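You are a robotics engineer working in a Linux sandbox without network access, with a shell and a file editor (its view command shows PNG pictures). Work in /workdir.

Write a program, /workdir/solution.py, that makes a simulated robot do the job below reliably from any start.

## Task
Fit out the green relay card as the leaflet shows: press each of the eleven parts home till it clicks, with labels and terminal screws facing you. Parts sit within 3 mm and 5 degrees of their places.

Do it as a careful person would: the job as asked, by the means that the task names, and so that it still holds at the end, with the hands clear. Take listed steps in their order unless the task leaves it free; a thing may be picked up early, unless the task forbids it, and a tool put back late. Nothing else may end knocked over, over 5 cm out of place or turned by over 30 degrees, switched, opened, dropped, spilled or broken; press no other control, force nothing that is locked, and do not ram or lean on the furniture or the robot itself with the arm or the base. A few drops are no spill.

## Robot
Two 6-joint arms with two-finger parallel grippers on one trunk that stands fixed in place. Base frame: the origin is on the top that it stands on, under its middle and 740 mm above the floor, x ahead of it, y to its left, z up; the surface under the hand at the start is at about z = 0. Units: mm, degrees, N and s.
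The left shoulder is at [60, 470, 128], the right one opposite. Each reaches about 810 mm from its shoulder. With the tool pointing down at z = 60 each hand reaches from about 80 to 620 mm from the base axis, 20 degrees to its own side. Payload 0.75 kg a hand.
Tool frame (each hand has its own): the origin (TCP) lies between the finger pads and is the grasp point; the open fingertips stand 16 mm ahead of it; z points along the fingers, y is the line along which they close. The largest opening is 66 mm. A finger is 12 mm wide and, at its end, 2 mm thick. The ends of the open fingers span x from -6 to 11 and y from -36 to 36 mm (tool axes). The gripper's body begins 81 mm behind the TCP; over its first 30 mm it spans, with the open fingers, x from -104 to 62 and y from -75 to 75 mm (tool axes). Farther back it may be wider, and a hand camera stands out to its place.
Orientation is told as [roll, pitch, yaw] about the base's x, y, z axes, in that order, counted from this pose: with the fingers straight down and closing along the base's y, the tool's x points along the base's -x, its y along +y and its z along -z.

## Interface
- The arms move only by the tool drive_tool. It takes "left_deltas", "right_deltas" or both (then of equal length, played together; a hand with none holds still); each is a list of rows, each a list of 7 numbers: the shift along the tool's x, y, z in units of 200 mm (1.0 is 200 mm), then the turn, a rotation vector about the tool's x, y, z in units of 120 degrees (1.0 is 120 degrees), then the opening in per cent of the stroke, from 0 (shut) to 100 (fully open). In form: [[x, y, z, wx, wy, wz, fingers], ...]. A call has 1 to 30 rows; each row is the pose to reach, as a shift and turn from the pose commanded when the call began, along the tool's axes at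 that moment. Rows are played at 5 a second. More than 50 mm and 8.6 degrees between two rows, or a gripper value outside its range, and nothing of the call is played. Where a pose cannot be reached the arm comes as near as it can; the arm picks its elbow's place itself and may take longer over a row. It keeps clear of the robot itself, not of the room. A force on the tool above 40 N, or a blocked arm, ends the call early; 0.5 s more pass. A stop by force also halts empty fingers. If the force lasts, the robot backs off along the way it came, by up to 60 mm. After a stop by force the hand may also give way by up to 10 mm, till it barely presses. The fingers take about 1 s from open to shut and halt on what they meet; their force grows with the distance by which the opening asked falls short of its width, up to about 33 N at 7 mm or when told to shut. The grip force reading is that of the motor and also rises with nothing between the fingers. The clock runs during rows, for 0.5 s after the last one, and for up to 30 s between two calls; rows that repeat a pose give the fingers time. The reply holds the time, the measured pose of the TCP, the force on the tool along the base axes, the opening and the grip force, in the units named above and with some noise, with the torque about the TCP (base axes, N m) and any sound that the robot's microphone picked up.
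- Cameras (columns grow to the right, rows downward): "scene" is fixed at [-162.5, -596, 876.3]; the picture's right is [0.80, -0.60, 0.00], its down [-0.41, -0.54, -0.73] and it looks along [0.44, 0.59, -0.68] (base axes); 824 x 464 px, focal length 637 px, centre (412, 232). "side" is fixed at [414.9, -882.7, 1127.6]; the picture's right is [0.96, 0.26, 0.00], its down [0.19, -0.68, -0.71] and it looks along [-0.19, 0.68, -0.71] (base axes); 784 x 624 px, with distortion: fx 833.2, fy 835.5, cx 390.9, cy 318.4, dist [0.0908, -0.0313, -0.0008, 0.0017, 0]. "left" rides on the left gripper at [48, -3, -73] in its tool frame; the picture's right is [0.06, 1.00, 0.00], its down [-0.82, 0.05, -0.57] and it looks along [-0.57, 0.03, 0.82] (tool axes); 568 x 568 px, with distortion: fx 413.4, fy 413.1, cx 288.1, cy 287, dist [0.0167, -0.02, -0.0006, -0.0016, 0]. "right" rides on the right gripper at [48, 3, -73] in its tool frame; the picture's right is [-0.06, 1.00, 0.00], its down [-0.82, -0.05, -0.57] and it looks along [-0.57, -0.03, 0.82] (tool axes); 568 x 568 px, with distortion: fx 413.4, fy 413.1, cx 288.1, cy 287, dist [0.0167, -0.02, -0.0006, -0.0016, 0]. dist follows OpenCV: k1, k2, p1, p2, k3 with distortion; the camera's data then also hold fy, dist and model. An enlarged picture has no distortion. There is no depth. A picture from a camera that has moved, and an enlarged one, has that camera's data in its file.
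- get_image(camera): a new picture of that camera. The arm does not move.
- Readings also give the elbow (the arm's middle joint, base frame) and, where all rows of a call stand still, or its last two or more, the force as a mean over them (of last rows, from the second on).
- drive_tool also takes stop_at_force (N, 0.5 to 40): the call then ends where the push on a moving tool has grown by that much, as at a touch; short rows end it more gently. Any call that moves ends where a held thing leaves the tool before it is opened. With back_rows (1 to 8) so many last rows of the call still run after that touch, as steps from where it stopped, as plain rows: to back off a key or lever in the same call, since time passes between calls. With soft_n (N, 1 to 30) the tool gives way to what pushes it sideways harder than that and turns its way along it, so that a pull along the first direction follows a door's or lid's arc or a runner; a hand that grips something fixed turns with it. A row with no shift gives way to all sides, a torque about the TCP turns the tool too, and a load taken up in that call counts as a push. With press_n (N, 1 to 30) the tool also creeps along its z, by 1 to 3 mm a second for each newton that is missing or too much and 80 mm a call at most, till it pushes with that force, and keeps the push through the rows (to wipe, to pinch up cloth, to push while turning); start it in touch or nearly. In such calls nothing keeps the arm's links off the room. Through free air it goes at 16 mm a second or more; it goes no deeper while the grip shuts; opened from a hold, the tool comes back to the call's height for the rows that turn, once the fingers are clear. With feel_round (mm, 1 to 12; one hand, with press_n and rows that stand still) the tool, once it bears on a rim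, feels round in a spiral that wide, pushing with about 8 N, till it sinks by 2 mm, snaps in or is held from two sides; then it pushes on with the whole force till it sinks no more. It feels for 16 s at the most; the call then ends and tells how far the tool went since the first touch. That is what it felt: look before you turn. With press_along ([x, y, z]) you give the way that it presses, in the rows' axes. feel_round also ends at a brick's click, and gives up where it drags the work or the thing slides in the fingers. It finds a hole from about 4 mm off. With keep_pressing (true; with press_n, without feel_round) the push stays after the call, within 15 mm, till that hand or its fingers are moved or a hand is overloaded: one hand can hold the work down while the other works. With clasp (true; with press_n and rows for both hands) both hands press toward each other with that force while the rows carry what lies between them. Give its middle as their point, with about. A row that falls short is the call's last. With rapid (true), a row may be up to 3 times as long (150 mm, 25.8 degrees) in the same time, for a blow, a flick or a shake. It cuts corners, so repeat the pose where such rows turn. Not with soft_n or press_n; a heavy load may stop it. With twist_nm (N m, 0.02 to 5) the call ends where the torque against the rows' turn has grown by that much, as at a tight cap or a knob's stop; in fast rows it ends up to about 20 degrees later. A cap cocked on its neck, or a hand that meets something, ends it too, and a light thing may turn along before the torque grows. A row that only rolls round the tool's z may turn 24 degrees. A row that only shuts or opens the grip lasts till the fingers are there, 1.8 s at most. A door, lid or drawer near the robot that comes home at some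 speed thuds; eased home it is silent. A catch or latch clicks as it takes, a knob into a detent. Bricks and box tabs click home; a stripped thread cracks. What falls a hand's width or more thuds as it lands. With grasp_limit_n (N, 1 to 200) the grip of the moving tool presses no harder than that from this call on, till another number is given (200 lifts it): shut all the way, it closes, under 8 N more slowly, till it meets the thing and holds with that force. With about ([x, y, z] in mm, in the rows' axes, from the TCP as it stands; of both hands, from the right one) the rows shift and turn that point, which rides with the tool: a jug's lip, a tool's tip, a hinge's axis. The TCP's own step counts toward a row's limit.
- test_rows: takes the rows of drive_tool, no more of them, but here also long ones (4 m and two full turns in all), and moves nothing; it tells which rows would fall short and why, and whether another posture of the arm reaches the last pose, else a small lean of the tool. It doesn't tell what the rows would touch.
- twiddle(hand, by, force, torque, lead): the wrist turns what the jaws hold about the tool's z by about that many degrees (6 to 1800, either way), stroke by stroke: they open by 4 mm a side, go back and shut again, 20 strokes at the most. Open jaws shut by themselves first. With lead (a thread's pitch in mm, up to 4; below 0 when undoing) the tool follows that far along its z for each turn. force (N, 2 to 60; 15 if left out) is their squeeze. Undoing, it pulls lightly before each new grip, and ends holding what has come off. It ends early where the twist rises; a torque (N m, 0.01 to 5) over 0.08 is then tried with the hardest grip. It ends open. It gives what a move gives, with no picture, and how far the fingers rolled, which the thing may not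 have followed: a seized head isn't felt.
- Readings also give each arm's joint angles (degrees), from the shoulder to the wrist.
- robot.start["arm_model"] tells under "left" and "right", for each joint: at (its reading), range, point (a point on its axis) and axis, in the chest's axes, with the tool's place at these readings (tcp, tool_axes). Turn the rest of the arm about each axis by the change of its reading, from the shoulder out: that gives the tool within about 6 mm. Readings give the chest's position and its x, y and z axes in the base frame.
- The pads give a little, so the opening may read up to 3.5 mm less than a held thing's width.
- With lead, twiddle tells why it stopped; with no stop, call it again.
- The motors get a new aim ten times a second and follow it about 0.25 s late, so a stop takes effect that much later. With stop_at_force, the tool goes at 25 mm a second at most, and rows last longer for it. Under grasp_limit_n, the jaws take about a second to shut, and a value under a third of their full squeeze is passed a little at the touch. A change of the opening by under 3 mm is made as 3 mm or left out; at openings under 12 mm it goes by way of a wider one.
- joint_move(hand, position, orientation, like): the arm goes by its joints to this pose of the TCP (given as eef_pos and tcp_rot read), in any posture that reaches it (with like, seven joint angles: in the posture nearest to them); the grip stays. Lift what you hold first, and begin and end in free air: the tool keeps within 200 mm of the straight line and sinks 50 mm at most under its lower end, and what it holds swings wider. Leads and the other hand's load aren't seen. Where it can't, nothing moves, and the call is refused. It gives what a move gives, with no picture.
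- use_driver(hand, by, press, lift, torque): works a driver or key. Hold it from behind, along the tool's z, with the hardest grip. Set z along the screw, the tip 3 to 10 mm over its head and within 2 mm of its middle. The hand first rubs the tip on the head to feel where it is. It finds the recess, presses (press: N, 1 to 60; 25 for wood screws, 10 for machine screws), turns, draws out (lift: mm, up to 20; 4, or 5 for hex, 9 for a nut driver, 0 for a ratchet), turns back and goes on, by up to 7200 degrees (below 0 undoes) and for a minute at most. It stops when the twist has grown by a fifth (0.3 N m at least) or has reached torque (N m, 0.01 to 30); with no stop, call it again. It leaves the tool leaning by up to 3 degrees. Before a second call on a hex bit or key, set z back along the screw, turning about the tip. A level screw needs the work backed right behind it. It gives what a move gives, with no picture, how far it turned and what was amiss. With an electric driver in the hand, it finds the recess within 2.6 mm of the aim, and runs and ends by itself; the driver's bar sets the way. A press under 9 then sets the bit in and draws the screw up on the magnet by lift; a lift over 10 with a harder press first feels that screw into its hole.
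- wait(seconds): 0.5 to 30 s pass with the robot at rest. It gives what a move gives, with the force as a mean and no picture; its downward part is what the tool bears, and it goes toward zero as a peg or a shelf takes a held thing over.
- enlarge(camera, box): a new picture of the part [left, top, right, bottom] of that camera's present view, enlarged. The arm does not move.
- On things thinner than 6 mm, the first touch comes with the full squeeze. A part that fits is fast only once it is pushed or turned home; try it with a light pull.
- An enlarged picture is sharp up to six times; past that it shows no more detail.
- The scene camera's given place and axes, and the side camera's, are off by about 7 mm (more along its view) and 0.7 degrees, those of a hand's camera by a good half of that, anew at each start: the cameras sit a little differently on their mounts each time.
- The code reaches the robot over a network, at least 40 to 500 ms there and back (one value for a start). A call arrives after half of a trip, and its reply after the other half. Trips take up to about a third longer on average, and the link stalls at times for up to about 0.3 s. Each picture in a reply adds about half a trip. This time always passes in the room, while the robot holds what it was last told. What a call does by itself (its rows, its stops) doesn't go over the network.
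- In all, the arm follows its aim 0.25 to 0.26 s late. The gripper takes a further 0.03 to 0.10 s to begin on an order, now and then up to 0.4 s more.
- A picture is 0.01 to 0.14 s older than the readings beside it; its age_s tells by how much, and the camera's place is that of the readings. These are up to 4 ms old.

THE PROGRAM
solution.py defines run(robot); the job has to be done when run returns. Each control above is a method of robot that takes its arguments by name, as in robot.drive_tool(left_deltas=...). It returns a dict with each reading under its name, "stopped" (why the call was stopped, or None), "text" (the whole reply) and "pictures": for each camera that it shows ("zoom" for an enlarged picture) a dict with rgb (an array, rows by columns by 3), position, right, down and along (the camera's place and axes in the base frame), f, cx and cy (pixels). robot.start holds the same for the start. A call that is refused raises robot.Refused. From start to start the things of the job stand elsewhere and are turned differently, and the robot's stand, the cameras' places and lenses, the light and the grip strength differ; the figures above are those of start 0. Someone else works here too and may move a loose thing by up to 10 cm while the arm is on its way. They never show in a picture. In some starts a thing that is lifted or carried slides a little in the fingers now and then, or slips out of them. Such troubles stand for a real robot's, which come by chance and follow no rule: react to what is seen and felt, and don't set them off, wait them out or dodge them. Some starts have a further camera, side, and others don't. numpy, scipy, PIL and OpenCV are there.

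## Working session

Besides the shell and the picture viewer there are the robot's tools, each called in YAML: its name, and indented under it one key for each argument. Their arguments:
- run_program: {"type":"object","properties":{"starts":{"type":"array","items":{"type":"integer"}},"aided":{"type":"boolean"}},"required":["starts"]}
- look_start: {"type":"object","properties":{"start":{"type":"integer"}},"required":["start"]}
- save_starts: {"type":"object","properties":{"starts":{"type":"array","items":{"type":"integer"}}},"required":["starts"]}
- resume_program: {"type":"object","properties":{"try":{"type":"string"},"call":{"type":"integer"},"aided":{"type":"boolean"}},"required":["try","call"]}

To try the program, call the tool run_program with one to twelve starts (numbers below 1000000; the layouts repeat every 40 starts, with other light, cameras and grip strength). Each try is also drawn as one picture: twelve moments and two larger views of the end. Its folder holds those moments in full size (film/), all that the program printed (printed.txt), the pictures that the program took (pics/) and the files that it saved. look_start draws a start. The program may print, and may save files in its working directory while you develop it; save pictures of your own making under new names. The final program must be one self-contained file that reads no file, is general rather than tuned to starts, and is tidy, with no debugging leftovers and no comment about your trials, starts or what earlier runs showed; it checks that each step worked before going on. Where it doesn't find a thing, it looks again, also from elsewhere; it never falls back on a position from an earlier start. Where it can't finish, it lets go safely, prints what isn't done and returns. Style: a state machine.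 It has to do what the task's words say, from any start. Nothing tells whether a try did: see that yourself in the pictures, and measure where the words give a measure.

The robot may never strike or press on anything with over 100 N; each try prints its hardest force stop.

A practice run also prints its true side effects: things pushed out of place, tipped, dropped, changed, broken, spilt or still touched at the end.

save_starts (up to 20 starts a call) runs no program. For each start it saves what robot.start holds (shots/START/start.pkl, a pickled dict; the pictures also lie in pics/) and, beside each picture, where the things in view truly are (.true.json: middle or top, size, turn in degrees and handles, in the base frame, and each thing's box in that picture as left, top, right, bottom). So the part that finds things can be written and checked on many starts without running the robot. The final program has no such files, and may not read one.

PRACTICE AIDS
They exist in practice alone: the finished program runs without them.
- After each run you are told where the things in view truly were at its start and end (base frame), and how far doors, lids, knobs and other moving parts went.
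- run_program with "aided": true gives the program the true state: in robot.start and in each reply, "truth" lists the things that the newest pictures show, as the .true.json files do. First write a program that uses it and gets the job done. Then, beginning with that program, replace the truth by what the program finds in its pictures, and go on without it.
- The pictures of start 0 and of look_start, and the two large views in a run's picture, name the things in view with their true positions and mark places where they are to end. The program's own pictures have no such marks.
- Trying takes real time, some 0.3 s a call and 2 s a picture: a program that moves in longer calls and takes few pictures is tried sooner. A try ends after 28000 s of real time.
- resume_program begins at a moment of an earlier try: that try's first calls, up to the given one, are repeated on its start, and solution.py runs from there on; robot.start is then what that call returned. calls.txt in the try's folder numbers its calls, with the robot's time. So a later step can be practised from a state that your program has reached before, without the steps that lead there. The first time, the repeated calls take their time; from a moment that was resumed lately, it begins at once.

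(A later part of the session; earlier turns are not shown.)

```bash
cd /workdir; python3 -c "
import cv2, numpy, scipy, PIL; print(cv2.__version__, numpy.__version__, scipy.__version__, PIL.__version__)
"; python3 -c "
import pkgutil; print([m.name for m in pkgutil.iter_modules() if 'site-packages' in str(m.module_finder)])"; which gcc g++ cc
python3 -c "
import json,glob,pickle
for s in range(20):
    d=pickle.load(open(f'shots/{s}/start.pkl','rb'))
    t=json.load(open(f'shots/{s}/pics/000_scene.true.json'))['things']
    print('==',s,list(d['pictures']),d['left_eef_pos'],d['right_eef_pos'],d['chest position'], d['pictures']['scene']['position'], d['pictures']['scene']['f'], d['pictures']['left']['f'], d['arm_model']['left']['point'][0])
    for x in t: print('   ',x['name'],x['centre'],x['size'],x['yaw'],x['tilt'])
"
```

```text
4.12.0 2.3.5 1.16.1 12.3.0
['OpenGL', 'PIL', 'absl', 'etils', 'fsspec', 'glfw', 'importlib_resources', 'mujoco', 'numpy', 'scipy', 'typing_extensions', 'zipp']
== 0 ['scene', 'right', 'left', 'side'] [337.2, 455.3, 258.1] [395.4, -469.7, 203.3] [-0.1, -0.0, 128.1] [-162.5 -596.   876.3] 637.4 413.4 [60.0, 470.0, -48.0]
    plug-in relay [412.0, 376.0, 21.0] [36.0, 28.0, 42.0] -79.0 0
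    plug-in relay [170.0, 252.0, 21.0] [36.0, 28.0, 42.0] 99.0 0
    plug-in relay [200.0, 390.0, 21.0] [36.0, 28.0, 42.0] -32.0 0
    timer module [345.0, 341.0, 24.0] [36.0, 28.0, 47.0] 84.0 0
    processor module [376.0, 270.0, 11.0] [52.0, 32.0, 22.0] 11.0 0
    orange terminal block [366.0, -32.0, 12.0] [15.0, 15.0, 24.0] -176.0 0
    green terminal block [141.0, -98.0, 8.0] [20.0, 15.0, 24.0] -123.0 90
    grey terminal block [242.0, -202.0, 12.0] [30.0, 15.0, 24.0] -157.0 0
    red fuse [122.0, -1.0, 3.0] [5.0, 19.0, 19.0] 149.0 90
    beige fuse [167.0, -162.0, 3.0] [5.0, 19.0, 19.0] -67.0 90
    fuse cover [377.0, 117.0, 16.0] [53.0, 33.0, 31.0] 30.0 0
    clogged element [390.0, -440.0, 18.0] [30.0, 30.0, 36.0] 90.0 0
    leaflet [541.0, -560.0, 133.0] [420.0, 193.0, 265.0] -90.0 0
    scrap tray [280.0, -365.0, 15.0] [110.0, 90.0, 30.0] -90.0 0
    parts holder [310.0, -135.0, 7.0] [48.0, 200.0, 13.0] -90.0 0
== 1 ['scene', 'right', 'left', 'side'] [319.1, 150.1, 220.8] [280.9, -66.3, 248.4] [-0.1, -0.1, 128.1] [347.  823.7 623.2] 637.4 413.4 [60.0, 470.0, -48.0]
    plug-in relay [94.0, 122.0, 21.0] [36.0, 28.0, 42.0] -151.0 0
    plug-in relay [506.0, 343.0, 21.0] [36.0, 28.0, 42.0] 137.0 0
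    plug-in relay [385.0, 85.0, 21.0] [36.0, 28.0, 42.0] 112.0 0
    timer module [170.0, 350.0, 24.0] [36.0, 28.0, 47.0] -11.0 0
    processor module [151.0, 246.0, 11.0] [52.0, 32.0, 22.0] 71.0 0
    orange terminal block [353.0, -188.0, 12.0] [15.0, 15.0, 24.0] 48.0 0
    green terminal block [414.0, -4.0, 8.0] [20.0, 15.0, 24.0] 122.0 90
    grey terminal block [304.0, -209.0, 12.0] [30.0, 15.0, 24.0] 82.0 0
    red fuse [271.0, -74.0, 4.0] [5.0, 19.0, 19.0] -176.0 99
    beige fuse [358.0, -66.0, 3.0] [5.0, 19.0, 19.0] 14.0 90
    fuse cover [425.0, -213.0, 16.0] [53.0, 33.0, 31.0] -122.0 0
    parts holder [310.0, -135.0, 7.0] [48.0, 200.0, 13.0] -90.0 0
    leaflet [541.0, 70.0, 133.0] [420.0, 193.0, 265.0] -90.0 0
    scrap tray [280.0, -365.0, 15.0] [110.0, 90.0, 30.0] -90.0 0
    clogged element [390.0, -440.0, 18.0] [30.0, 30.0, 36.0] 90.0 0
== 2 ['scene', 'right', 'left', 'side'] [380.1, 465.6, 260.5] [395.6, -469.7, 203.6] [-0.1, 0.0, 128.0] [-291.4 -670.9  666.4] 637.4 413.4 [60.0, 470.0, -48.0]
    plug-in relay [178.0, 347.0, 21.0] [36.0, 28.0, 42.0] 97.0 0
    plug-in relay [293.0, 402.0, 21.0] [36.0, 28.0, 42.0] -2.0 0
    plug-in relay [403.0, 330.0, 21.0] [36.0, 28.0, 42.0] -60.0 0
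    timer module [209.0, 435.0, 24.0] [36.0, 28.0, 47.0] 101.0 0
    processor module [308.0, 307.0, 11.0] [52.0, 32.0, 22.0] 7.0 0
    orange terminal block [382.0, -172.0, 12.0] [15.0, 15.0, 24.0] 96.0 0
    green terminal block [425.0, 28.0, 8.0] [20.0, 15.0, 24.0] 157.0 90
    grey terminal block [457.0, 245.0, 12.0] [30.0, 15.0, 24.0] 44.0 0
    red fuse [128.0, -50.0, 3.0] [5.0, 19.0, 19.0] 113.0 90
    beige fuse [445.0, 92.0, 3.0] [5.0, 19.0, 19.0] -148.0 90
    fuse cover [120.0, 82.0, 16.0] [53.0, 33.0, 31.0] 21.0 0
    clogged element [440.0, -390.0, 18.0] [30.0, 30.0, 36.0] 90.0 0
    leaflet [591.0, -510.0, 133.0] [420.0, 193.0, 265.0] -90.0 0
    scrap tray [330.0, -315.0, 15.0] [110.0, 90.0, 30.0] -90.0 0
    parts holder [360.0, -85.0, 7.0] [48.0, 200.0, 13.0] -90.0 0
== 3 ['scene', 'right', 'left', 'side'] [332.1, 253.3, 252.8] [286.3, -38.9, 252.3] [-0.2, -0.1, 127.9] [-531.6 -648.2  897.2] 637.4 413.4 [60.0, 470.0, -48.0]
    plug-in relay [214.0, 320.0, 21.0] [36.0, 28.0, 42.0] 154.0 0
    plug-in relay [96.0, 327.0, 21.0] [36.0, 28.0, 42.0] -58.0 0
    plug-in relay [324.0, 365.0, 21.0] [36.0, 28.0, 42.0] 114.0 0
    timer module [390.0, 27.0, 24.0] [36.0, 28.0, 47.0] -128.0 0
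    processor module [375.0, 441.0, 11.0] [52.0, 32.0, 22.0] -170.0 0
    orange terminal block [432.0, -195.0, 12.0] [15.0, 15.0, 24.0] -7.0 0
    green terminal block [117.0, -218.0, 8.0] [20.0, 15.0, 24.0] -64.0 90
    grey terminal block [532.0, -207.0, 12.0] [30.0, 15.0, 24.0] 90.0 0
    red fuse [318.0, -235.0, 3.0] [5.0, 19.0, 19.0] 107.0 90
    beige fuse [319.0, -96.0, 3.0] [5.0, 19.0, 19.0] 150.0 90
    fuse cover [391.0, -296.0, 16.0] [53.0, 33.0, 31.0] -116.0 0
    parts holder [274.0, -141.0, 7.0] [48.0, 200.0, 13.0] -86.0 0
    leaflet [552.0, 62.0, 133.0] [420.0, 193.0, 265.0] -90.0 0
    scrap tray [280.0, -365.0, 15.0] [110.0, 90.0, 30.0] -90.0 0
== 4 ['scene', 'right', 'left', 'side'] [282.6, 213.7, 315.3] [351.8, -30.6, 219.0] [0.1, -0.0, 128.1] [-436.6 -661.7 1494.8] 637.4 413.4 [60.0, 470.0, -48.0]
    plug-in relay [135.0, 112.0, 21.0] [36.0, 28.0, 42.0] 176.0 0
    plug-in relay [198.0, 282.0, 21.0] [36.0, 28.0, 42.0] -74.0 0
    plug-in relay [384.0, 388.0, 21.0] [36.0, 28.0, 42.0] -166.0 0
    timer module [399.0, 332.0, 24.0] [36.0, 28.0, 47.0] -153.0 0
    processor module [464.0, 105.0, 11.0] [52.0, 32.0, 22.0] -88.0 0
    orange terminal block [415.0, 1.0, 12.0] [15.0, 15.0, 24.0] 112.0 0
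    green terminal block [224.0, -166.0, 8.0] [20.0, 15.0, 24.0] -21.0 90
    grey terminal block [74.0, -61.0, 12.0] [30.0, 15.0, 24.0] 70.0 0
    red fuse [410.0, 154.0, 3.0] [5.0, 19.0, 19.0] 11.0 90
    beige fuse [342.0, -187.0, 3.0] [5.0, 19.0, 19.0] 129.0 90
    fuse cover [412.0, -215.0, 16.0] [53.0, 33.0, 31.0] -158.0 0
    parts holder [360.0, -85.0, 7.0] [48.0, 200.0, 13.0] -90.0 0
    leaflet [591.0, 120.0, 133.0] [420.0, 193.0, 265.0] -90.0 0
    scrap tray [330.0, -315.0, 15.0] [110.0, 90.0, 30.0] -90.0 0
    clogged element [440.0, -390.0, 18.0] [30.0, 30.0, 36.0] 90.0 0
== 5 ['scene', 'right', 'left', 'side'] [295.9, 296.1, 296.9] [289.0, -1.4, 219.4] [0.1, -0.0, 127.9] [ 545.4 -620.7  625.8] 512.8 413.4 [60.0, 470.0, -48.0]
    plug-in relay [414.0, 351.0, 21.0] [36.0, 28.0, 42.0] -105.0 0
    plug-in relay [166.0, 268.0, 21.0] [36.0, 28.0, 42.0] -31.0 0
    plug-in relay [421.0, 221.0, 21.0] [36.0, 28.0, 42.0] 63.0 0
    timer module [334.0, 343.0, 24.0] [36.0, 28.0, 47.0] 27.0 0
    processor module [194.0, 459.0, 11.0] [52.0, 32.0, 22.0] 148.0 0
    orange terminal block [135.0, 97.0, 12.0] [15.0, 15.0, 24.0] -87.0 0
    green terminal block [471.0, -110.0, 8.0] [20.0, 15.0, 24.0] 174.0 90
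    grey terminal block [104.0, 47.0, 12.0] [30.0, 15.0, 24.0] -95.0 0
    red fuse [200.0, 66.0, 3.0] [5.0, 19.0, 19.0] -142.0 90
    beige fuse [479.0, -219.0, 3.0] [5.0, 19.0, 19.0] 38.0 90
    fuse cover [365.0, -163.0, 16.0] [53.0, 33.0, 31.0] 109.0 0
    parts holder [360.0, -85.0, 7.0] [48.0, 200.0, 13.0] -90.0 0
    leaflet [581.0, 153.0, 133.0] [420.0, 193.0, 265.0] -90.0 0
    scrap tray [330.0, -315.0, 15.0] [110.0, 90.0, 30.0] -90.0 0
== 6 ['scene', 'right', 'left', 'side'] [349.0, 228.6, 220.8] [343.0, -83.6, 219.6] [-0.1, 0.2, 127.9] [-276.  -583.9  631.7] 622.8 413.4 [60.0, 470.0, -48.0]
    plug-in relay [138.0, 268.0, 21.0] [36.0, 28.0, 42.0] 91.0 0
    plug-in relay [321.0, 279.0, 21.0] [36.0, 28.0, 42.0] 93.0 0
    plug-in relay [388.0, 57.0, 21.0] [36.0, 28.0, 42.0] -178.0 0
    timer module [67.0, 293.0, 24.0] [36.0, 28.0, 47.0] 54.0 0
    processor module [390.0, 289.0, 11.0] [52.0, 32.0, 22.0] -105.0 0
    orange terminal block [436.0, -258.0, 12.0] [15.0, 15.0, 24.0] -4.0 0
    green terminal block [224.0, -85.0, 8.0] [20.0, 15.0, 24.0] 72.0 90
    grey terminal block [141.0, -180.0, 12.0] [30.0, 15.0, 24.0] -47.0 0
    red fuse [398.0, -80.0, 3.0] [5.0, 19.0, 19.0] -161.0 90
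    beige fuse [181.0, -133.0, 3.0] [5.0, 19.0, 19.0] 98.0 90
    fuse cover [146.0, -239.0, 16.0] [53.0, 33.0, 31.0] -170.0 0
    parts holder [310.0, -135.0, 7.0] [48.0, 200.0, 13.0] -90.0 0
    leaflet [536.0, 51.0, 133.0] [420.0, 193.0, 265.0] -89.0 0
    scrap tray [280.0, -365.0, 15.0] [110.0, 90.0, 30.0] -90.0 0
    clogged element [390.0, -440.0, 18.0] [30.0, 30.0, 36.0] 90.0 0
== 7 ['scene', 'right', 'left', 'side'] [357.8, 468.2, 248.9] [395.8, -469.4, 203.5] [0.2, -0.0, 127.9] [-202.7 -718.9  745.5] 637.4 413.4 [60.0, 470.0, -48.0]
    plug-in relay [350.0, 297.0, 21.0] [36.0, 28.0, 42.0] 140.0 0
    plug-in relay [340.0, 372.0, 21.0] [36.0, 28.0, 42.0] -109.0 0
    plug-in relay [113.0, 184.0, 21.0] [36.0, 28.0, 42.0] 46.0 0
    timer module [376.0, 202.0, 24.0] [36.0, 28.0, 47.0] 123.0 0
    processor module [157.0, 319.0, 11.0] [52.0, 32.0, 22.0] -60.0 0
    orange terminal block [367.0, -285.0, 12.0] [15.0, 15.0, 24.0] -39.0 0
    green terminal block [95.0, 48.0, 8.0] [20.0, 15.0, 24.0] 158.0 90
    grey terminal block [373.0, 19.0, 12.0] [30.0, 15.0, 24.0] 168.0 0
    red fuse [141.0, -16.0, 3.0] [5.0, 19.0, 19.0] 164.0 90
    beige fuse [380.0, 87.0, 3.0] [5.0, 19.0, 19.0] 115.0 90
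    fuse cover [134.0, -147.0, 16.0] [53.0, 33.0, 31.0] 124.0 0
    clogged element [390.0, -440.0, 18.0] [30.0, 30.0, 36.0] 90.0 0
    leaflet [541.0, -560.0, 133.0] [420.0, 193.0, 265.0] -90.0 0
    scrap tray [280.0, -365.0, 15.0] [110.0, 90.0, 30.0] -90.0 0
    parts holder [310.0, -135.0, 7.0] [48.0, 200.0, 13.0] -90.0 0
    leaflet [548.0, 109.0, 133.0] [420.0, 193.0, 265.0] -89.0 0
== 8 ['scene', 'right', 'left', 'side'] [326.7, 394.5, 305.0] [289.0, 3.9, 218.8] [0.0, 0.1, 128.0] [ -36.9 -194.4  858.5] 503.7 413.4 [60.0, 470.0, -48.0]
    plug-in relay [244.0, 485.0, 21.0] [36.0, 28.0, 42.0] 52.0 0
    plug-in relay [342.0, 304.0, 21.0] [36.0, 28.0, 42.0] 123.0 0
    plug-in relay [202.0, 335.0, 21.0] [36.0, 28.0, 42.0] 142.0 0
    timer module [339.0, 371.0, 24.0] [36.0, 28.0, 47.0] 164.0 0
    processor module [340.0, 469.0, 11.0] [52.0, 32.0, 22.0] 54.0 0
    orange terminal block [126.0, -88.0, 12.0] [15.0, 15.0, 24.0] -180.0 0
    green terminal block [407.0, 86.0, 14.0] [20.0, 15.0, 24.0] -164.0 15
    grey terminal block [436.0, 230.0, 12.0] [30.0, 15.0, 24.0] -21.0 0
    red fuse [246.0, -21.0, 3.0] [5.0, 19.0, 19.0] -103.0 90
    beige fuse [445.0, 29.0, 3.0] [5.0, 19.0, 19.0] -102.0 90
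    fuse cover [174.0, -37.0, 16.0] [53.0, 33.0, 31.0] 108.0 0
    parts holder [360.0, -85.0, 7.0] [48.0, 200.0, 13.0] -90.0 0
    leaflet [584.0, 99.0, 133.0] [420.0, 193.0, 265.0] -93.0 0
    scrap tray [330.0, -315.0, 15.0] [110.0, 90.0, 30.0] -90.0 0
== 9 ['scene', 'right', 'left', 'side'] [316.2, 158.1, 264.5] [339.2, -98.9, 245.6] [0.0, 0.0, 128.2] [-323.6 -455.3  682.5] 637.4 413.4 [60.0, 470.0, -48.0]
    plug-in relay [453.0, 31.0, 21.0] [36.0, 28.0, 42.0] 96.0 0
    plug-in relay [458.0, 201.0, 21.0] [36.0, 28.0, 42.0] -64.0 0
    plug-in relay [156.0, 353.0, 21.0] [36.0, 28.0, 42.0] 79.0 0
    timer module [135.0, 266.0, 24.0] [36.0, 28.0, 47.0] -155.0 0
    processor module [196.0, 284.0, 11.0] [52.0, 32.0, 22.0] -104.0 0
    orange terminal block [204.0, -194.0, 12.0] [15.0, 15.0, 24.0] 68.0 0
    green terminal block [292.0, -276.0, 8.0] [20.0, 15.0, 24.0] 16.0 90
    grey terminal block [448.0, -248.0, 12.0] [30.0, 15.0, 24.0] 123.0 0
    red fuse [354.0, -202.0, 3.0] [5.0, 19.0, 19.0] -83.0 90
    beige fuse [316.0, -194.0, 3.0] [5.0, 19.0, 19.0] -111.0 90
    fuse cover [178.0, -89.0, 16.0] [53.0, 33.0, 31.0] -56.0 0
    parts holder [360.0, -135.0, 7.0] [48.0, 200.0, 13.0] -90.0 0
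    leaflet [599.0, 96.0, 133.0] [420.0, 193.0, 265.0] -90.0 0
    scrap tray [330.0, -365.0, 15.0] [110.0, 90.0, 30.0] -90.0 0
    clogged element [440.0, -440.0, 18.0] [30.0, 30.0, 36.0] 90.0 0
== 10 ['scene', 'right', 'left', 'side'] [299.2, 292.3, 297.8] [284.8, -46.1, 264.0] [-0.1, -0.1, 128.0] [548.9 704.  708.8] 516.5 413.4 [60.0, 470.0, -48.0]
    plug-in relay [119.0, 253.0, 21.0] [36.0, 28.0, 42.0] 53.0 0
    plug-in relay [236.0, 429.0, 21.0] [36.0, 28.0, 42.0] 105.0 0
    plug-in relay [412.0, 247.0, 21.0] [36.0, 28.0, 42.0] 85.0 0
    timer module [312.0, 342.0, 24.0] [36.0, 28.0, 47.0] 127.0 0
    processor module [430.0, 369.0, 11.0] [52.0, 32.0, 22.0] -64.0 0
    orange terminal block [112.0, -45.0, 12.0] [15.0, 15.0, 24.0] 8.0 0
    green terminal block [375.0, -192.0, 8.0] [20.0, 15.0, 24.0] -99.0 90
    grey terminal block [193.0, -78.0, 12.0] [30.0, 15.0, 24.0] 156.0 0
    red fuse [314.0, -178.0, 3.0] [5.0, 19.0, 19.0] 179.0 90
    beige fuse [258.0, -36.0, 3.0] [5.0, 19.0, 19.0] 56.0 90
    fuse cover [133.0, 39.0, 16.0] [53.0, 33.0, 31.0] 72.0 0
    parts holder [360.0, -85.0, 7.0] [48.0, 200.0, 13.0] -90.0 0
    scrap tray [330.0, -315.0, 15.0] [110.0, 90.0, 30.0] -90.0 0
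    leaflet [593.0, 156.0, 133.0] [420.0, 193.0, 265.0] -88.0 0
== 11 ['scene', 'right', 'left', 'side'] [361.8, 346.5, 300.1] [348.8, -54.7, 219.1] [-0.1, -0.0, 128.0] [-311.1 -487.6  649.3] 588.4 413.4 [60.0, 470.0, -48.0]
    plug-in relay [227.0, 275.0, 21.0] [36.0, 28.0, 42.0] -117.0 0
    plug-in relay [272.0, 383.0, 21.0] [36.0, 28.0, 42.0] 146.0 0
    plug-in relay [399.0, 237.0, 21.0] [36.0, 28.0, 42.0] 13.0 0
    timer module [118.0, 276.0, 24.0] [36.0, 28.0, 47.0] -77.0 0
    processor module [436.0, 395.0, 11.0] [52.0, 32.0, 22.0] -23.0 0
    orange terminal block [106.0, -74.0, 12.0] [15.0, 15.0, 24.0] 23.0 0
    green terminal block [220.0, -289.0, 8.0] [20.0, 15.0, 24.0] 80.0 90
    grey terminal block [337.0, -215.0, 12.0] [30.0, 15.0, 24.0] 13.0 0
    red fuse [346.0, 229.0, 3.0] [5.0, 19.0, 19.0] 141.0 90
    beige fuse [375.0, 179.0, 3.0] [5.0, 19.0, 19.0] 98.0 90
    fuse cover [139.0, -230.0, 16.0] [53.0, 33.0, 31.0] 118.0 0
    parts holder [310.0, -135.0, 7.0] [48.0, 200.0, 13.0] -90.0 0
    leaflet [541.0, 70.0, 133.0] [420.0, 193.0, 265.0] -90.0 0
    scrap tray [280.0, -365.0, 15.0] [110.0, 90.0, 30.0] -90.0 0
    clogged element [390.0, -440.0, 18.0] [30.0, 30.0, 36.0] 90.0 0
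== 12 ['scene', 'right', 'left', 'side'] [348.3, 423.9, 300.5] [395.4, -469.6, 203.5] [-0.2, 0.0, 128.1] [-110.6 -488.3  979.4] 637.4 413.4 [60.0, 470.0, -48.0]
    plug-in relay [282.0, 276.0, 21.0] [36.0, 28.0, 42.0] -123.0 0
    plug-in relay [120.0, 316.0, 21.0] [36.0, 28.0, 42.0] -31.0 0
    plug-in relay [167.0, 193.0, 21.0] [36.0, 28.0, 42.0] -155.0 0
    timer module [355.0, 284.0, 24.0] [36.0, 28.0, 47.0] 129.0 0
    processor module [367.0, 511.0, 11.0] [52.0, 32.0, 22.0] 67.0 0
    orange terminal block [155.0, -54.0, 12.0] [15.0, 15.0, 24.0] -98.0 0
    green terminal block [198.0, -85.0, 8.0] [20.0, 15.0, 24.0] 18.0 90
    grey terminal block [107.0, -59.0, 12.0] [30.0, 15.0, 24.0] 67.0 0
    red fuse [179.0, 42.0, 3.0] [5.0, 19.0, 19.0] -11.0 90
    beige fuse [367.0, -27.0, 3.0] [5.0, 19.0, 19.0] 139.0 90
    fuse cover [125.0, 73.0, 16.0] [53.0, 33.0, 31.0] -61.0 0
    clogged element [440.0, -390.0, 18.0] [30.0, 30.0, 36.0] 90.0 0
    leaflet [591.0, -510.0, 133.0] [420.0, 193.0, 265.0] -90.0 0
    scrap tray [330.0, -315.0, 15.0] [110.0, 90.0, 30.0] -90.0 0
    leaflet [540.0, 213.0, 133.0] [420.0, 193.0, 265.0] -86.0 0
    parts holder [360.0, -85.0, 7.0] [48.0, 200.0, 13.0] -90.0 0
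== 13 ['scene', 'right', 'left', 'side'] [318.2, 151.6, 257.0] [280.9, -65.3, 249.5] [0.0, 0.2, 128.0] [410.9 705.1 823.1] 534.1 413.4 [60.0, 470.0, -48.0]
    plug-in relay [300.0, 398.0, 21.0] [36.0, 28.0, 42.0] -14.0 0
    plug-in relay [53.0, 206.0, 21.0] [36.0, 28.0, 42.0] 63.0 0
    plug-in relay [141.0, 146.0, 21.0] [36.0, 28.0, 42.0] 33.0 0
    timer module [303.0, 237.0, 24.0] [36.0, 28.0, 47.0] -179.0 0
    processor module [380.0, 250.0, 11.0] [52.0, 32.0, 22.0] 83.0 0
    orange terminal block [387.0, -161.0, 17.0] [15.0, 15.0, 24.0] 171.0 1
    green terminal block [494.0, -231.0, 12.0] [20.0, 15.0, 24.0] -100.0 0
    grey terminal block [124.0, -41.0, 12.0] [30.0, 15.0, 24.0] 128.0 0
    red fuse [305.0, -224.0, 3.0] [5.0, 19.0, 19.0] -77.0 90
    beige fuse [328.0, -100.0, 3.0] [5.0, 19.0, 19.0] 137.0 90
    fuse cover [125.0, -149.0, 16.0] [53.0, 33.0, 31.0] -128.0 0
    parts holder [310.0, -135.0, 7.0] [48.0, 200.0, 13.0] -90.0 0
    leaflet [541.0, 68.0, 133.0] [420.0, 193.0, 265.0] -92.0 0
    scrap tray [280.0, -365.0, 15.0] [110.0, 90.0, 30.0] -90.0 0
== 14 ['scene', 'right', 'left', 'side'] [333.3, 332.8, 253.8] [288.9, 5.5, 219.2] [-0.0, 0.1, 128.1] [-242.5 -490.1 1093.5] 637.4 413.4 [60.0, 470.0, -48.0]
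    plug-in relay [398.0, 81.0, 21.0] [36.0, 28.0, 42.0] -149.0 0
    plug-in relay [341.0, 345.0, 21.0] [36.0, 28.0, 42.0] 80.0 0
    plug-in relay [402.0, 278.0, 21.0] [36.0, 28.0, 42.0] -74.0 0
    timer module [210.0, 272.0, 24.0] [36.0, 28.0, 47.0] -141.0 0
    processor module [221.0, 446.0, 11.0] [52.0, 32.0, 22.0] -13.0 0
    orange terminal block [409.0, 157.0, 12.0] [15.0, 15.0, 24.0] -119.0 0
    green terminal block [455.0, -139.0, 8.0] [20.0, 15.0, 24.0] -37.0 90
    grey terminal block [144.0, -154.0, 12.0] [30.0, 15.0, 24.0] -109.0 0
    red fuse [308.0, 289.0, 3.0] [5.0, 19.0, 19.0] -66.0 90
    beige fuse [117.0, -72.0, 3.0] [5.0, 19.0, 19.0] -44.0 90
    fuse cover [110.0, 30.0, 16.0] [53.0, 33.0, 31.0] 137.0 0
    parts holder [310.0, -85.0, 7.0] [48.0, 200.0, 13.0] -90.0 0
    leaflet [548.0, 163.0, 133.0] [420.0, 193.0, 265.0] -91.0 0
    scrap tray [280.0, -315.0, 15.0] [110.0, 90.0, 30.0] -90.0 0
== 15 ['scene', 'right', 'left', 'side'] [321.4, 146.2, 277.5] [396.2, -470.6, 271.4] [0.1, -0.0, 128.1] [363.5 673.3 714.7] 559.7 413.4 [60.0, 470.0, -48.0]
    plug-in relay [376.0, 300.0, 21.0] [36.0, 28.0, 42.0] 121.0 0
    plug-in relay [86.0, 348.0, 21.0] [36.0, 28.0, 42.0] 75.0 0
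    plug-in relay [372.0, 96.0, 21.0] [36.0, 28.0, 42.0] 32.0 0
    timer module [128.0, 138.0, 24.0] [36.0, 28.0, 47.0] -89.0 0
    processor module [384.0, 180.0, 11.0] [52.0, 32.0, 22.0] 134.0 0
    orange terminal block [121.0, -123.0, 12.0] [15.0, 15.0, 24.0] -109.0 0
    green terminal block [413.0, 56.0, 8.0] [20.0, 15.0, 24.0] 137.0 90
    grey terminal block [328.0, -216.0, 12.0] [30.0, 15.0, 24.0] -157.0 0
    red fuse [216.0, -194.0, 3.0] [5.0, 19.0, 19.0] -161.0 90
    beige fuse [434.0, -212.0, 3.0] [5.0, 19.0, 19.0] 130.0 90
    fuse cover [419.0, -293.0, 16.0] [53.0, 33.0, 31.0] -138.0 0
    leaflet [541.0, -560.0, 133.0] [420.0, 193.0, 265.0] -90.0 0
    clogged element [390.0, -440.0, 18.0] [30.0, 30.0, 36.0] 90.0 0
    leaflet [541.0, 70.0, 133.0] [420.0, 193.0, 265.0] -90.0 0
    scrap tray [280.0, -365.0, 15.0] [110.0, 90.0, 30.0] -90.0 0
    parts holder [310.0, -135.0, 7.0] [48.0, 200.0, 13.0] -90.0 0
== 16 ['scene', 'right', 'left', 'side'] [389.4, 294.3, 255.1] [348.3, -56.6, 218.9] [-0.1, -0.1, 128.0] [-237.8 -384.9  775.7] 553.9 413.4 [60.0, 470.0, -48.0]
    plug-in relay [197.0, 392.0, 21.0] [36.0, 28.0, 42.0] 145.0 0
    plug-in relay [127.0, 166.0, 21.0] [36.0, 28.0, 42.0] 46.0 0
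    plug-in relay [405.0, 40.0, 21.0] [36.0, 28.0, 42.0] -68.0 0
    timer module [316.0, 256.0, 24.0] [36.0, 28.0, 47.0] -37.0 0
    processor module [270.0, 373.0, 11.0] [52.0, 32.0, 22.0] -89.0 0
    orange terminal block [325.0, -67.0, 12.0] [15.0, 15.0, 24.0] 87.0 0
    green terminal block [100.0, -104.0, 8.0] [20.0, 15.0, 24.0] 130.0 90
    grey terminal block [366.0, -7.0, 8.0] [30.0, 15.0, 24.0] -83.0 90
    red fuse [358.0, -78.0, 3.0] [5.0, 19.0, 19.0] -176.0 90
    beige fuse [173.0, -115.0, 3.0] [5.0, 19.0, 19.0] 56.0 90
    fuse cover [170.0, -257.0, 16.0] [53.0, 33.0, 31.0] -118.0 0
    parts holder [310.0, -135.0, 7.0] [48.0, 200.0, 13.0] -90.0 0
    leaflet [547.0, 93.0, 133.0] [420.0, 193.0, 265.0] -89.0 0
    scrap tray [280.0, -365.0, 15.0] [110.0, 90.0, 30.0] -90.0 0
    clogged element [390.0, -440.0, 18.0] [30.0, 30.0, 36.0] 90.0 0
== 17 ['scene', 'right', 'left', 'side'] [283.9, 211.2, 295.8] [349.4, -48.7, 218.5] [-0.1, 0.1, 128.2] [-378.6 -854.1  857.1] 637.4 413.4 [60.0, 470.0, -48.0]
    plug-in relay [407.0, 166.0, 21.0] [36.0, 28.0, 42.0] 43.0 0
    plug-in relay [237.0, 284.0, 21.0] [36.0, 28.0, 42.0] -7.0 0
    plug-in relay [86.0, 312.0, 21.0] [36.0, 28.0, 42.0] -176.0 0
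    timer module [342.0, 326.0, 24.0] [36.0, 28.0, 47.0] 47.0 0
    processor module [412.0, 373.0, 11.0] [52.0, 32.0, 22.0] 7.0 0
    orange terminal block [67.0, -108.0, 12.0] [15.0, 15.0, 24.0] 111.0 0
    green terminal block [190.0, -119.0, 8.0] [20.0, 15.0, 24.0] 113.0 90
    grey terminal block [325.0, 240.0, 12.0] [30.0, 15.0, 24.0] -31.0 0
    red fuse [357.0, 22.0, 3.0] [5.0, 19.0, 19.0] -1.0 90
    beige fuse [470.0, -210.0, 3.0] [5.0, 19.0, 19.0] -159.0 90
    fuse cover [347.0, -222.0, 16.0] [53.0, 33.0, 31.0] -35.0 0
    parts holder [310.0, -135.0, 7.0] [48.0, 200.0, 13.0] -90.0 0
    leaflet [553.0, 88.0, 133.0] [420.0, 193.0, 265.0] -90.0 0
    scrap tray [280.0, -365.0, 15.0] [110.0, 90.0, 30.0] -90.0 0
== 18 ['scene', 'right', 'left', 'side'] [331.1, 254.9, 255.1] [288.5, -0.1, 218.7] [-0.3, 0.0, 128.0] [  50.  -530.7  805.2] 520.8 413.4 [60.0, 470.0, -48.0]
    plug-in relay [102.0, 344.0, 21.0] [36.0, 28.0, 42.0] 42.0 0
    plug-in relay [192.0, 267.0, 21.0] [36.0, 28.0, 42.0] -19.0 0
    plug-in relay [350.0, 316.0, 21.0] [36.0, 28.0, 42.0] 44.0 0
    timer module [29.0, 151.0, 24.0] [36.0, 28.0, 47.0] 123.0 0
    processor module [339.0, 400.0, 11.0] [52.0, 32.0, 22.0] 134.0 0
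    orange terminal block [365.0, 0.0, 12.0] [15.0, 15.0, 24.0] -58.0 0
    green terminal block [396.0, -95.0, 8.0] [20.0, 15.0, 24.0] 70.0 90
    grey terminal block [394.0, 85.0, 12.0] [30.0, 15.0, 24.0] 174.0 0
    red fuse [305.0, -268.0, 3.0] [5.0, 19.0, 19.0] -169.0 90
    beige fuse [375.0, -207.0, 3.0] [5.0, 19.0, 19.0] -119.0 90
    fuse cover [119.0, -121.0, 16.0] [53.0, 33.0, 31.0] -31.0 0
    parts holder [310.0, -135.0, 7.0] [48.0, 200.0, 13.0] -90.0 0
    leaflet [546.0, 49.0, 133.0] [420.0, 193.0, 265.0] -90.0 0
    scrap tray [280.0, -365.0, 15.0] [110.0, 90.0, 30.0] -90.0 0
== 19 ['scene', 'right', 'left', 'side'] [371.1, 267.7, 221.4] [286.1, -38.5, 251.0] [-0.0, -0.0, 128.0] [ 511.9 -604.8  641.3] 493.0 413.4 [60.0, 470.0, -48.0]
    plug-in relay [380.0, 150.0, 21.0] [36.0, 28.0, 42.0] -38.0 0
    plug-in relay [195.0, 361.0, 21.0] [36.0, 28.0, 42.0] -92.0 0
    plug-in relay [314.0, 365.0, 21.0] [36.0, 28.0, 42.0] -178.0 0
    timer module [251.0, 320.0, 24.0] [36.0, 28.0, 47.0] 51.0 0
    processor module [311.0, 432.0, 11.0] [52.0, 32.0, 22.0] 10.0 0
    orange terminal block [150.0, -77.0, 8.0] [15.0, 15.0, 24.0] 134.0 90
    green terminal block [428.0, -195.0, 8.0] [20.0, 15.0, 24.0] -106.0 90
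    grey terminal block [405.0, -253.0, 12.0] [30.0, 15.0, 24.0] 153.0 0
    red fuse [283.0, -161.0, 3.0] [5.0, 19.0, 19.0] -114.0 90
    beige fuse [319.0, -67.0, 9.0] [5.0, 19.0, 19.0] -27.0 144
    fuse cover [270.0, -245.0, 16.0] [53.0, 33.0, 31.0] 26.0 0
    leaflet [526.0, 146.0, 133.0] [420.0, 193.0, 265.0] -88.0 0
    parts holder [301.0, -102.0, 7.0] [48.0, 200.0, 13.0] -87.0 0
    scrap tray [280.0, -365.0, 15.0] [110.0, 90.0, 30.0] -90.0 0which: no gcc in (/usr/local/sbin:/usr/local/bin:/usr/sbin:/usr/bin:/sbin:/bin)
which: no g++ in (/usr/local/sbin:/usr/local/bin:/usr/sbin:/usr/bin:/sbin:/bin)
which: no cc in (/usr/local/sbin:/usr/local/bin:/usr/sbin:/usr/bin:/sbin:/bin)
```

```bash
cd /workdir; python3 -c "
import json,glob,pickle
ab={'plug-in relay':'R','timer module':'T','processor module':'P','orange terminal block':'or','green terminal block':'gn','grey terminal block':'gy','red fuse':'rf','beige fuse':'bf','fuse cover':'C','parts holder':'H'}
for s in range(20,40):
    d=pickle.load(open(f'shots/{s}/start.pkl','rb'))
    t=json.load(open(f'shots/{s}/pics/000_scene.true.json'))['things']
    print('==',s,len(d['pictures']),d['left_eef_pos'],d['right_eef_pos'], d['pictures']['scene']['position'], d['pictures']['scene']['f'])
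    print('  '.join('%s(%d,%d,%d|%d%s)'%(ab[x['name']],*x['centre'],x['yaw'],'' if x['tilt']==0 else ' T%d'%x['tilt']) for x in t if x['name'] in ab))
"
mkdir -p v; python3 -c "
import cv2,numpy as np
for k in range(0,40,6):
    ims=[cv2.imread(f'shots/{s%40}/pics/000_scene.png') for s in range(k,k+6)]
    for i,im in enumerate(ims): cv2.putText(im,str((k+i)%40),(10,30),0,1,(0,0,255),2)
    cv2.imwrite(f'v/scene_{k}.png',np.vstack([np.hstack(ims[i:i+2]) for i in (0,2,4)]))
"
```

```text
== 20 4 [305.2, 286.9, 291.4] [395.3, -470.6, 203.3] [-177.3 -712.  1208.8] 637.4
R(159,242,21|111)  R(326,291,21|-91)  R(224,211,21|3)  T(394,356,24|-163)  P(189,366,11|48)  or(354,-186,12|166)  gn(395,22,8|118 T90)  gy(428,-227,12|-33)  rf(315,-70,3|56 T90)  bf(182,-72,3|-57 T90)  C(166,-139,16|-72)  H(310,-135,7|-90)
== 21 4 [297.6, 190.4, 261.9] [325.4, -136.0, 220.6] [-175.8 -408.7  818.3] 637.4
R(131,114,21|66)  R(155,240,21|87)  R(226,312,21|-7)  T(298,356,24|97)  P(314,239,11|-55)  or(116,-133,12|-9)  gn(450,-189,8|-84 T90)  gy(199,-144,12|13)  rf(459,-138,3|-22 T90)  bf(364,-29,3|-25 T90)  C(254,-244,16|171)  H(338,-165,7|-80)
== 22 4 [386.3, 271.8, 220.9] [351.9, -29.6, 218.3] [-385.7 -509.7 1193. ] 637.4
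R(232,252,21|-38)  R(356,233,21|100)  R(89,231,21|83)  T(332,432,24|-66)  P(460,346,11|-157)  or(328,-213,12|-108)  gn(116,-86,8|59 T90)  gy(323,-84,8|50 T90)  rf(144,-77,3|157 T90)  bf(379,-39,3|26 T90)  C(423,-269,16|40)  H(310,-135,7|-90)
== 23 4 [301.0, 290.3, 333.9] [395.6, -469.0, 203.6] [-124.6 -554.4  861.1] 637.4
R(305,289,21|-97)  R(142,119,21|131)  R(377,212,21|32)  T(208,287,24|-52)  P(312,415,11|-34)  or(96,67,12|108)  gn(373,51,8|-29 T90)  gy(294,-227,12|-18)  rf(280,-69,3|34 T90)  bf(148,-172,3|-38 T90)  C(98,-37,16|-32)  H(310,-135,7|-90)
== 24 4 [356.2, 217.5, 221.0] [269.6, -101.9, 275.9] [-222.5 -480.1  616.3] 637.4
R(142,159,21|84)  R(444,332,21|169)  R(380,74,21|16)  T(271,398,24|-124)  P(295,277,11|144)  or(330,-202,12|82)  gn(228,-167,8|-178 T90)  gy(389,218,12|148)  rf(301,-65,3|-17 T90)  bf(110,110,3|179 T90)  C(264,-197,16|8)  H(277,-106,7|-76)
== 25 4 [394.6, 267.4, 221.0] [351.2, -37.7, 218.8] [-332.2 -613.2 1057.5] 637.4
R(265,465,21|141)  R(263,401,21|80)  R(441,178,21|-85)  T(442,104,24|43)  P(402,309,11|-32)  or(359,-23,12|75)  gn(204,-54,8|172 T90)  gy(98,-12,12|-36)  rf(274,-196,3|-145 T90)  bf(411,-148,3|-125 T90)  C(454,-218,16|64)  H(360,-85,7|-90)
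== 26 4 [355.5, 218.9, 220.6] [348.0, -62.1, 218.7] [-356.4 -442.   662.3] 637.4
R(368,91,21|-33)  R(212,299,21|-84)  R(157,262,21|61)  T(336,252,24|34)  P(282,407,11|4)  or(463,-223,12|-150)  gn(243,-68,12|-165 T50)  gy(315,-206,12|34)  rf(207,-249,3|-4 T90)  bf(69,-76,3|-47 T90)  C(391,-47,16|-18)  H(310,-135,7|-90)
== 27 4 [281.6, 214.2, 316.9] [341.6, -86.3, 219.3] [-250.6 -505.3  678.6] 637.4
R(143,168,21|107)  R(155,315,21|-165)  R(330,236,21|41)  T(80,195,24|105)  P(252,345,11|36)  or(185,-71,12|153)  gn(142,-122,8|64 T90)  gy(90,13,12|-64)  rf(360,-5,3|111 T90)  bf(525,-143,3|-77 T90)  C(370,-234,16|148)  H(310,-135,7|-90)
== 28 4 [361.1, 334.4, 256.5] [347.1, -62.0, 218.6] [-427.3 -746.5  822.8] 637.4
R(189,228,21|124)  R(145,311,21|-96)  R(359,323,21|157)  T(414,136,24|106)  P(418,393,11|-137)  or(410,-45,12|-146)  gn(507,-194,8|101 T90)  gy(448,57,12|-27)  rf(379,-258,3|165 T90)  bf(427,-216,3|-124 T90)  C(172,31,16|-164)  H(360,-135,7|-90)
== 29 4 [291.0, 300.8, 349.9] [395.5, -471.1, 203.1] [-366.4 -639.3  676.3] 637.4
R(266,345,21|-51)  R(418,372,21|121)  R(140,285,21|39)  T(333,278,24|178)  P(326,447,11|-47)  or(343,-204,12|136)  gn(370,-14,8|-18 T90)  gy(367,-270,12|135)  rf(165,-77,3|-19 T90)  bf(363,-56,3|1 T90)  C(394,142,16|-87)  H(310,-135,7|-90)
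== 30 4 [317.0, 272.9, 303.2] [395.5, -469.3, 203.3] [-220.6 -472.5  911.5] 592.4
R(254,399,21|115)  R(394,92,21|-165)  R(389,11,21|59)  T(101,308,24|63)  P(271,258,11|-158)  or(133,-113,12|138)  gn(135,-13,8|-44 T90)  gy(81,-197,12|1)  rf(254,-76,7|89 T98)  bf(147,-144,10|-83 T90)  C(114,-53,16|-153)  H(310,-135,7|-90)
== 31 4 [339.2, 244.0, 221.1] [288.5, -15.0, 219.2] [ 106.6 -156.9 1079.5] 637.4
R(324,264,21|-119)  R(394,247,21|9)  R(211,226,21|-115)  T(189,161,24|-52)  P(298,400,11|-81)  or(413,12,12|-81)  gn(423,144,8|-175 T90)  gy(412,-26,12|156)  rf(350,-72,3|-94 T90)  bf(177,-156,3|-94 T90)  C(450,-314,16|108)  H(360,-135,7|-90)
== 32 4 [329.3, 375.6, 291.1] [395.7, -468.9, 203.6] [-234.6 -611.2  799.4] 637.4
R(352,238,21|55)  R(371,381,21|-151)  R(249,380,21|0)  T(268,317,24|146)  P(97,172,11|95)  or(178,-182,12|25)  gn(129,113,8|-63 T90)  gy(108,-28,12|173)  rf(399,-48,3|110 T90)  bf(130,20,3|155 T90)  C(232,-239,16|2)  H(310,-135,7|-90)
== 33 4 [296.7, 362.9, 339.0] [395.5, -470.8, 203.7] [-242.9 -539.7  881.9] 637.4
R(480,492,21|57)  R(346,452,21|113)  R(169,295,21|26)  T(421,376,24|-24)  P(443,181,11|-143)  or(509,-85,12|-76)  gn(247,-60,8|97 T90)  gy(376,-169,12|142)  rf(407,260,3|-154 T90)  bf(450,-139,3|-125 T90)  C(162,-58,16|17)
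== 34 4 [320.1, 147.8, 220.5] [339.1, -97.6, 219.8] [-230.5 -463.1  807.4] 637.3
R(106,136,21|-67)  R(368,35,21|147)  R(260,404,21|-8)  T(256,328,24|-43)  P(353,309,11|-93)  or(413,-253,12|46)  gn(337,-278,8|-139 T90)  gy(120,-112,12|64)  rf(338,-134,12|-167 T33)  bf(355,158,10|-167 T90)  C(262,-261,16|7)  H(319,-132,7|-77)
== 35 4 [320.2, 148.5, 250.8] [332.9, -116.0, 220.6] [-256.4 -487.4  634.2] 621.7
R(346,361,21|137)  R(157,266,21|165)  R(190,347,21|-166)  T(286,289,24|154)  P(382,104,11|-43)  or(396,-7,12|121)  gn(382,-176,8|-163 T90)  gy(187,-83,12|23)  rf(461,-172,3|132 T90)  bf(89,-95,3|39 T90)  C(286,-233,16|-19)  H(310,-135,7|-90)
== 36 4 [297.2, 294.4, 277.4] [350.0, -48.4, 218.5] [-255.6 -652.4 1052.5] 637.4
R(368,169,21|-167)  R(106,228,21|-119)  R(137,326,21|-9)  T(247,261,24|-34)  P(240,345,11|-126)  or(188,-70,12|86)  gn(340,-252,8|106 T90)  gy(391,7,12|-57)  rf(398,107,3|174 T90)  bf(443,-156,3|61 T90)  C(141,-195,16|-33)  H(310,-135,7|-90)
== 37 4 [322.0, 266.8, 283.6] [349.3, -50.8, 219.3] [-358.4 -500.   647.5] 637.4
R(145,278,21|0)  R(195,363,21|156)  R(387,170,21|-180)  T(144,127,24|166)  P(379,401,11|-147)  or(214,-265,12|-53)  gn(319,-70,8|-180 T47)  gy(360,-40,12|-65)  rf(437,-243,3|29 T90)  bf(398,89,3|109 T90)  C(117,-93,16|106)  H(310,-135,7|-90)
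== 38 4 [341.7, 240.4, 221.1] [345.5, -70.2, 219.3] [-344.4 -874.3  807. ] 637.4
R(270,239,21|148)  R(422,152,21|149)  R(395,336,21|21)  T(312,376,24|-143)  P(85,180,11|-174)  or(429,-26,12|-106)  gn(184,-59,8|-152 T90)  gy(436,-190,12|6)  rf(381,-203,3|-144 T90)  bf(450,-277,3|-92 T90)  C(215,-151,16|-82)  H(360,-135,7|-90)
== 39 4 [302.8, 350.9, 337.8] [395.8, -470.9, 203.3] [-176.7 -697.2  738.5] 637.4
R(446,404,21|-132)  R(218,367,21|-121)  R(164,302,21|175)  T(403,345,24|-32)  P(272,477,11|-9)  or(406,64,8|-8 T90)  gn(127,5,8|33 T90)  gy(188,154,8|-74 T90)  rf(137,-187,3|-130 T90)  bf(286,-98,3|82 T90)  C(151,123,16|89)  H(310,-135,7|-91)
```

View /workdir/v/scene_0.png

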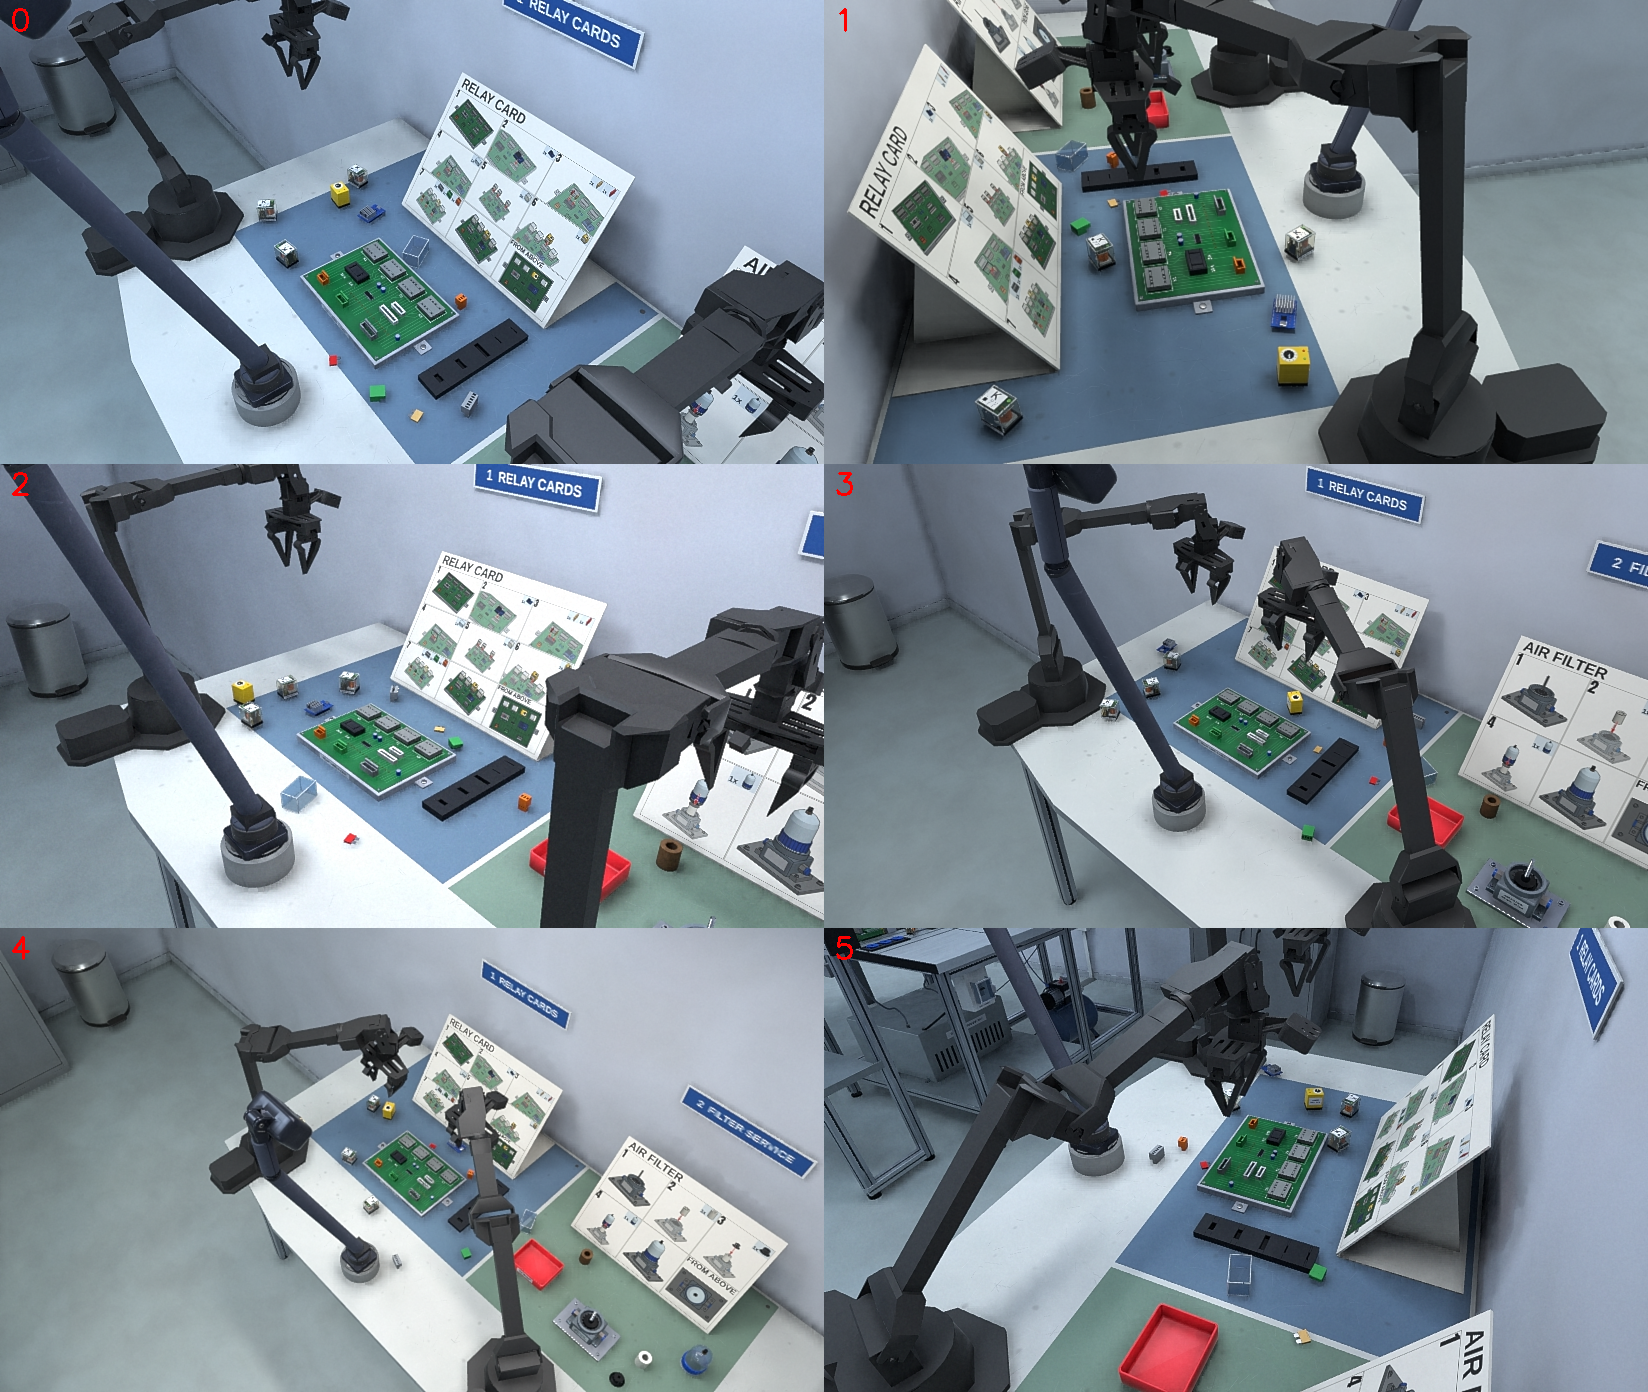

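```bash
cd /workdir; cat > solution.py <<'EOF'
import numpy as np, time
def run(robot):
    print([m for m in dir(robot) if not m.startswith('_')])
    print(robot.start.get('truth'))
    t=time.time()
    for cam,box in [('scene',[400,60,640,330]),('scene',[430,90,540,190]),('scene',[520,140,630,250]),('scene',[405,150,520,270]),('scene',[480,210,590,320]),('scene',[295,230,465,370]),('side',[365,315,515,465])]:
        r=robot.enlarge(camera=cam,box=box)
        print(time.time()-t,{k:(v if k!='pictures' else {c:{a:(b.shape if a=='rgb' else b) for a,b in p.items()} for c,p in v.items()}) for k,v in r.items() if k!='truth'})
    r=robot.drive_tool(left_deltas=[[0,-0.1*i,0,0,0,0,100] for i in range(1,6)])
    print(time.time()-t,{k:(v if k!='pictures' else {c:{a:(b.shape if a=='rgb' else b) for a,b in p.items()} for c,p in v.items()}) for k,v in r.items() if k!='truth'})
    r=robot.get_image(camera='left')
    print(time.time()-t,{k:(v if k!='pictures' else {c:{a:(b.shape if a=='rgb' else b) for a,b in p.items()} for c,p in v.items()}) for k,v in r.items() if k!='truth'})
    r=robot.test_rows(left_deltas=[[0,-1*i,0,0,0,0,100] for i in range(1,6)])
    print(time.time()-t,r)
EOF
```

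```text
(no output)
```

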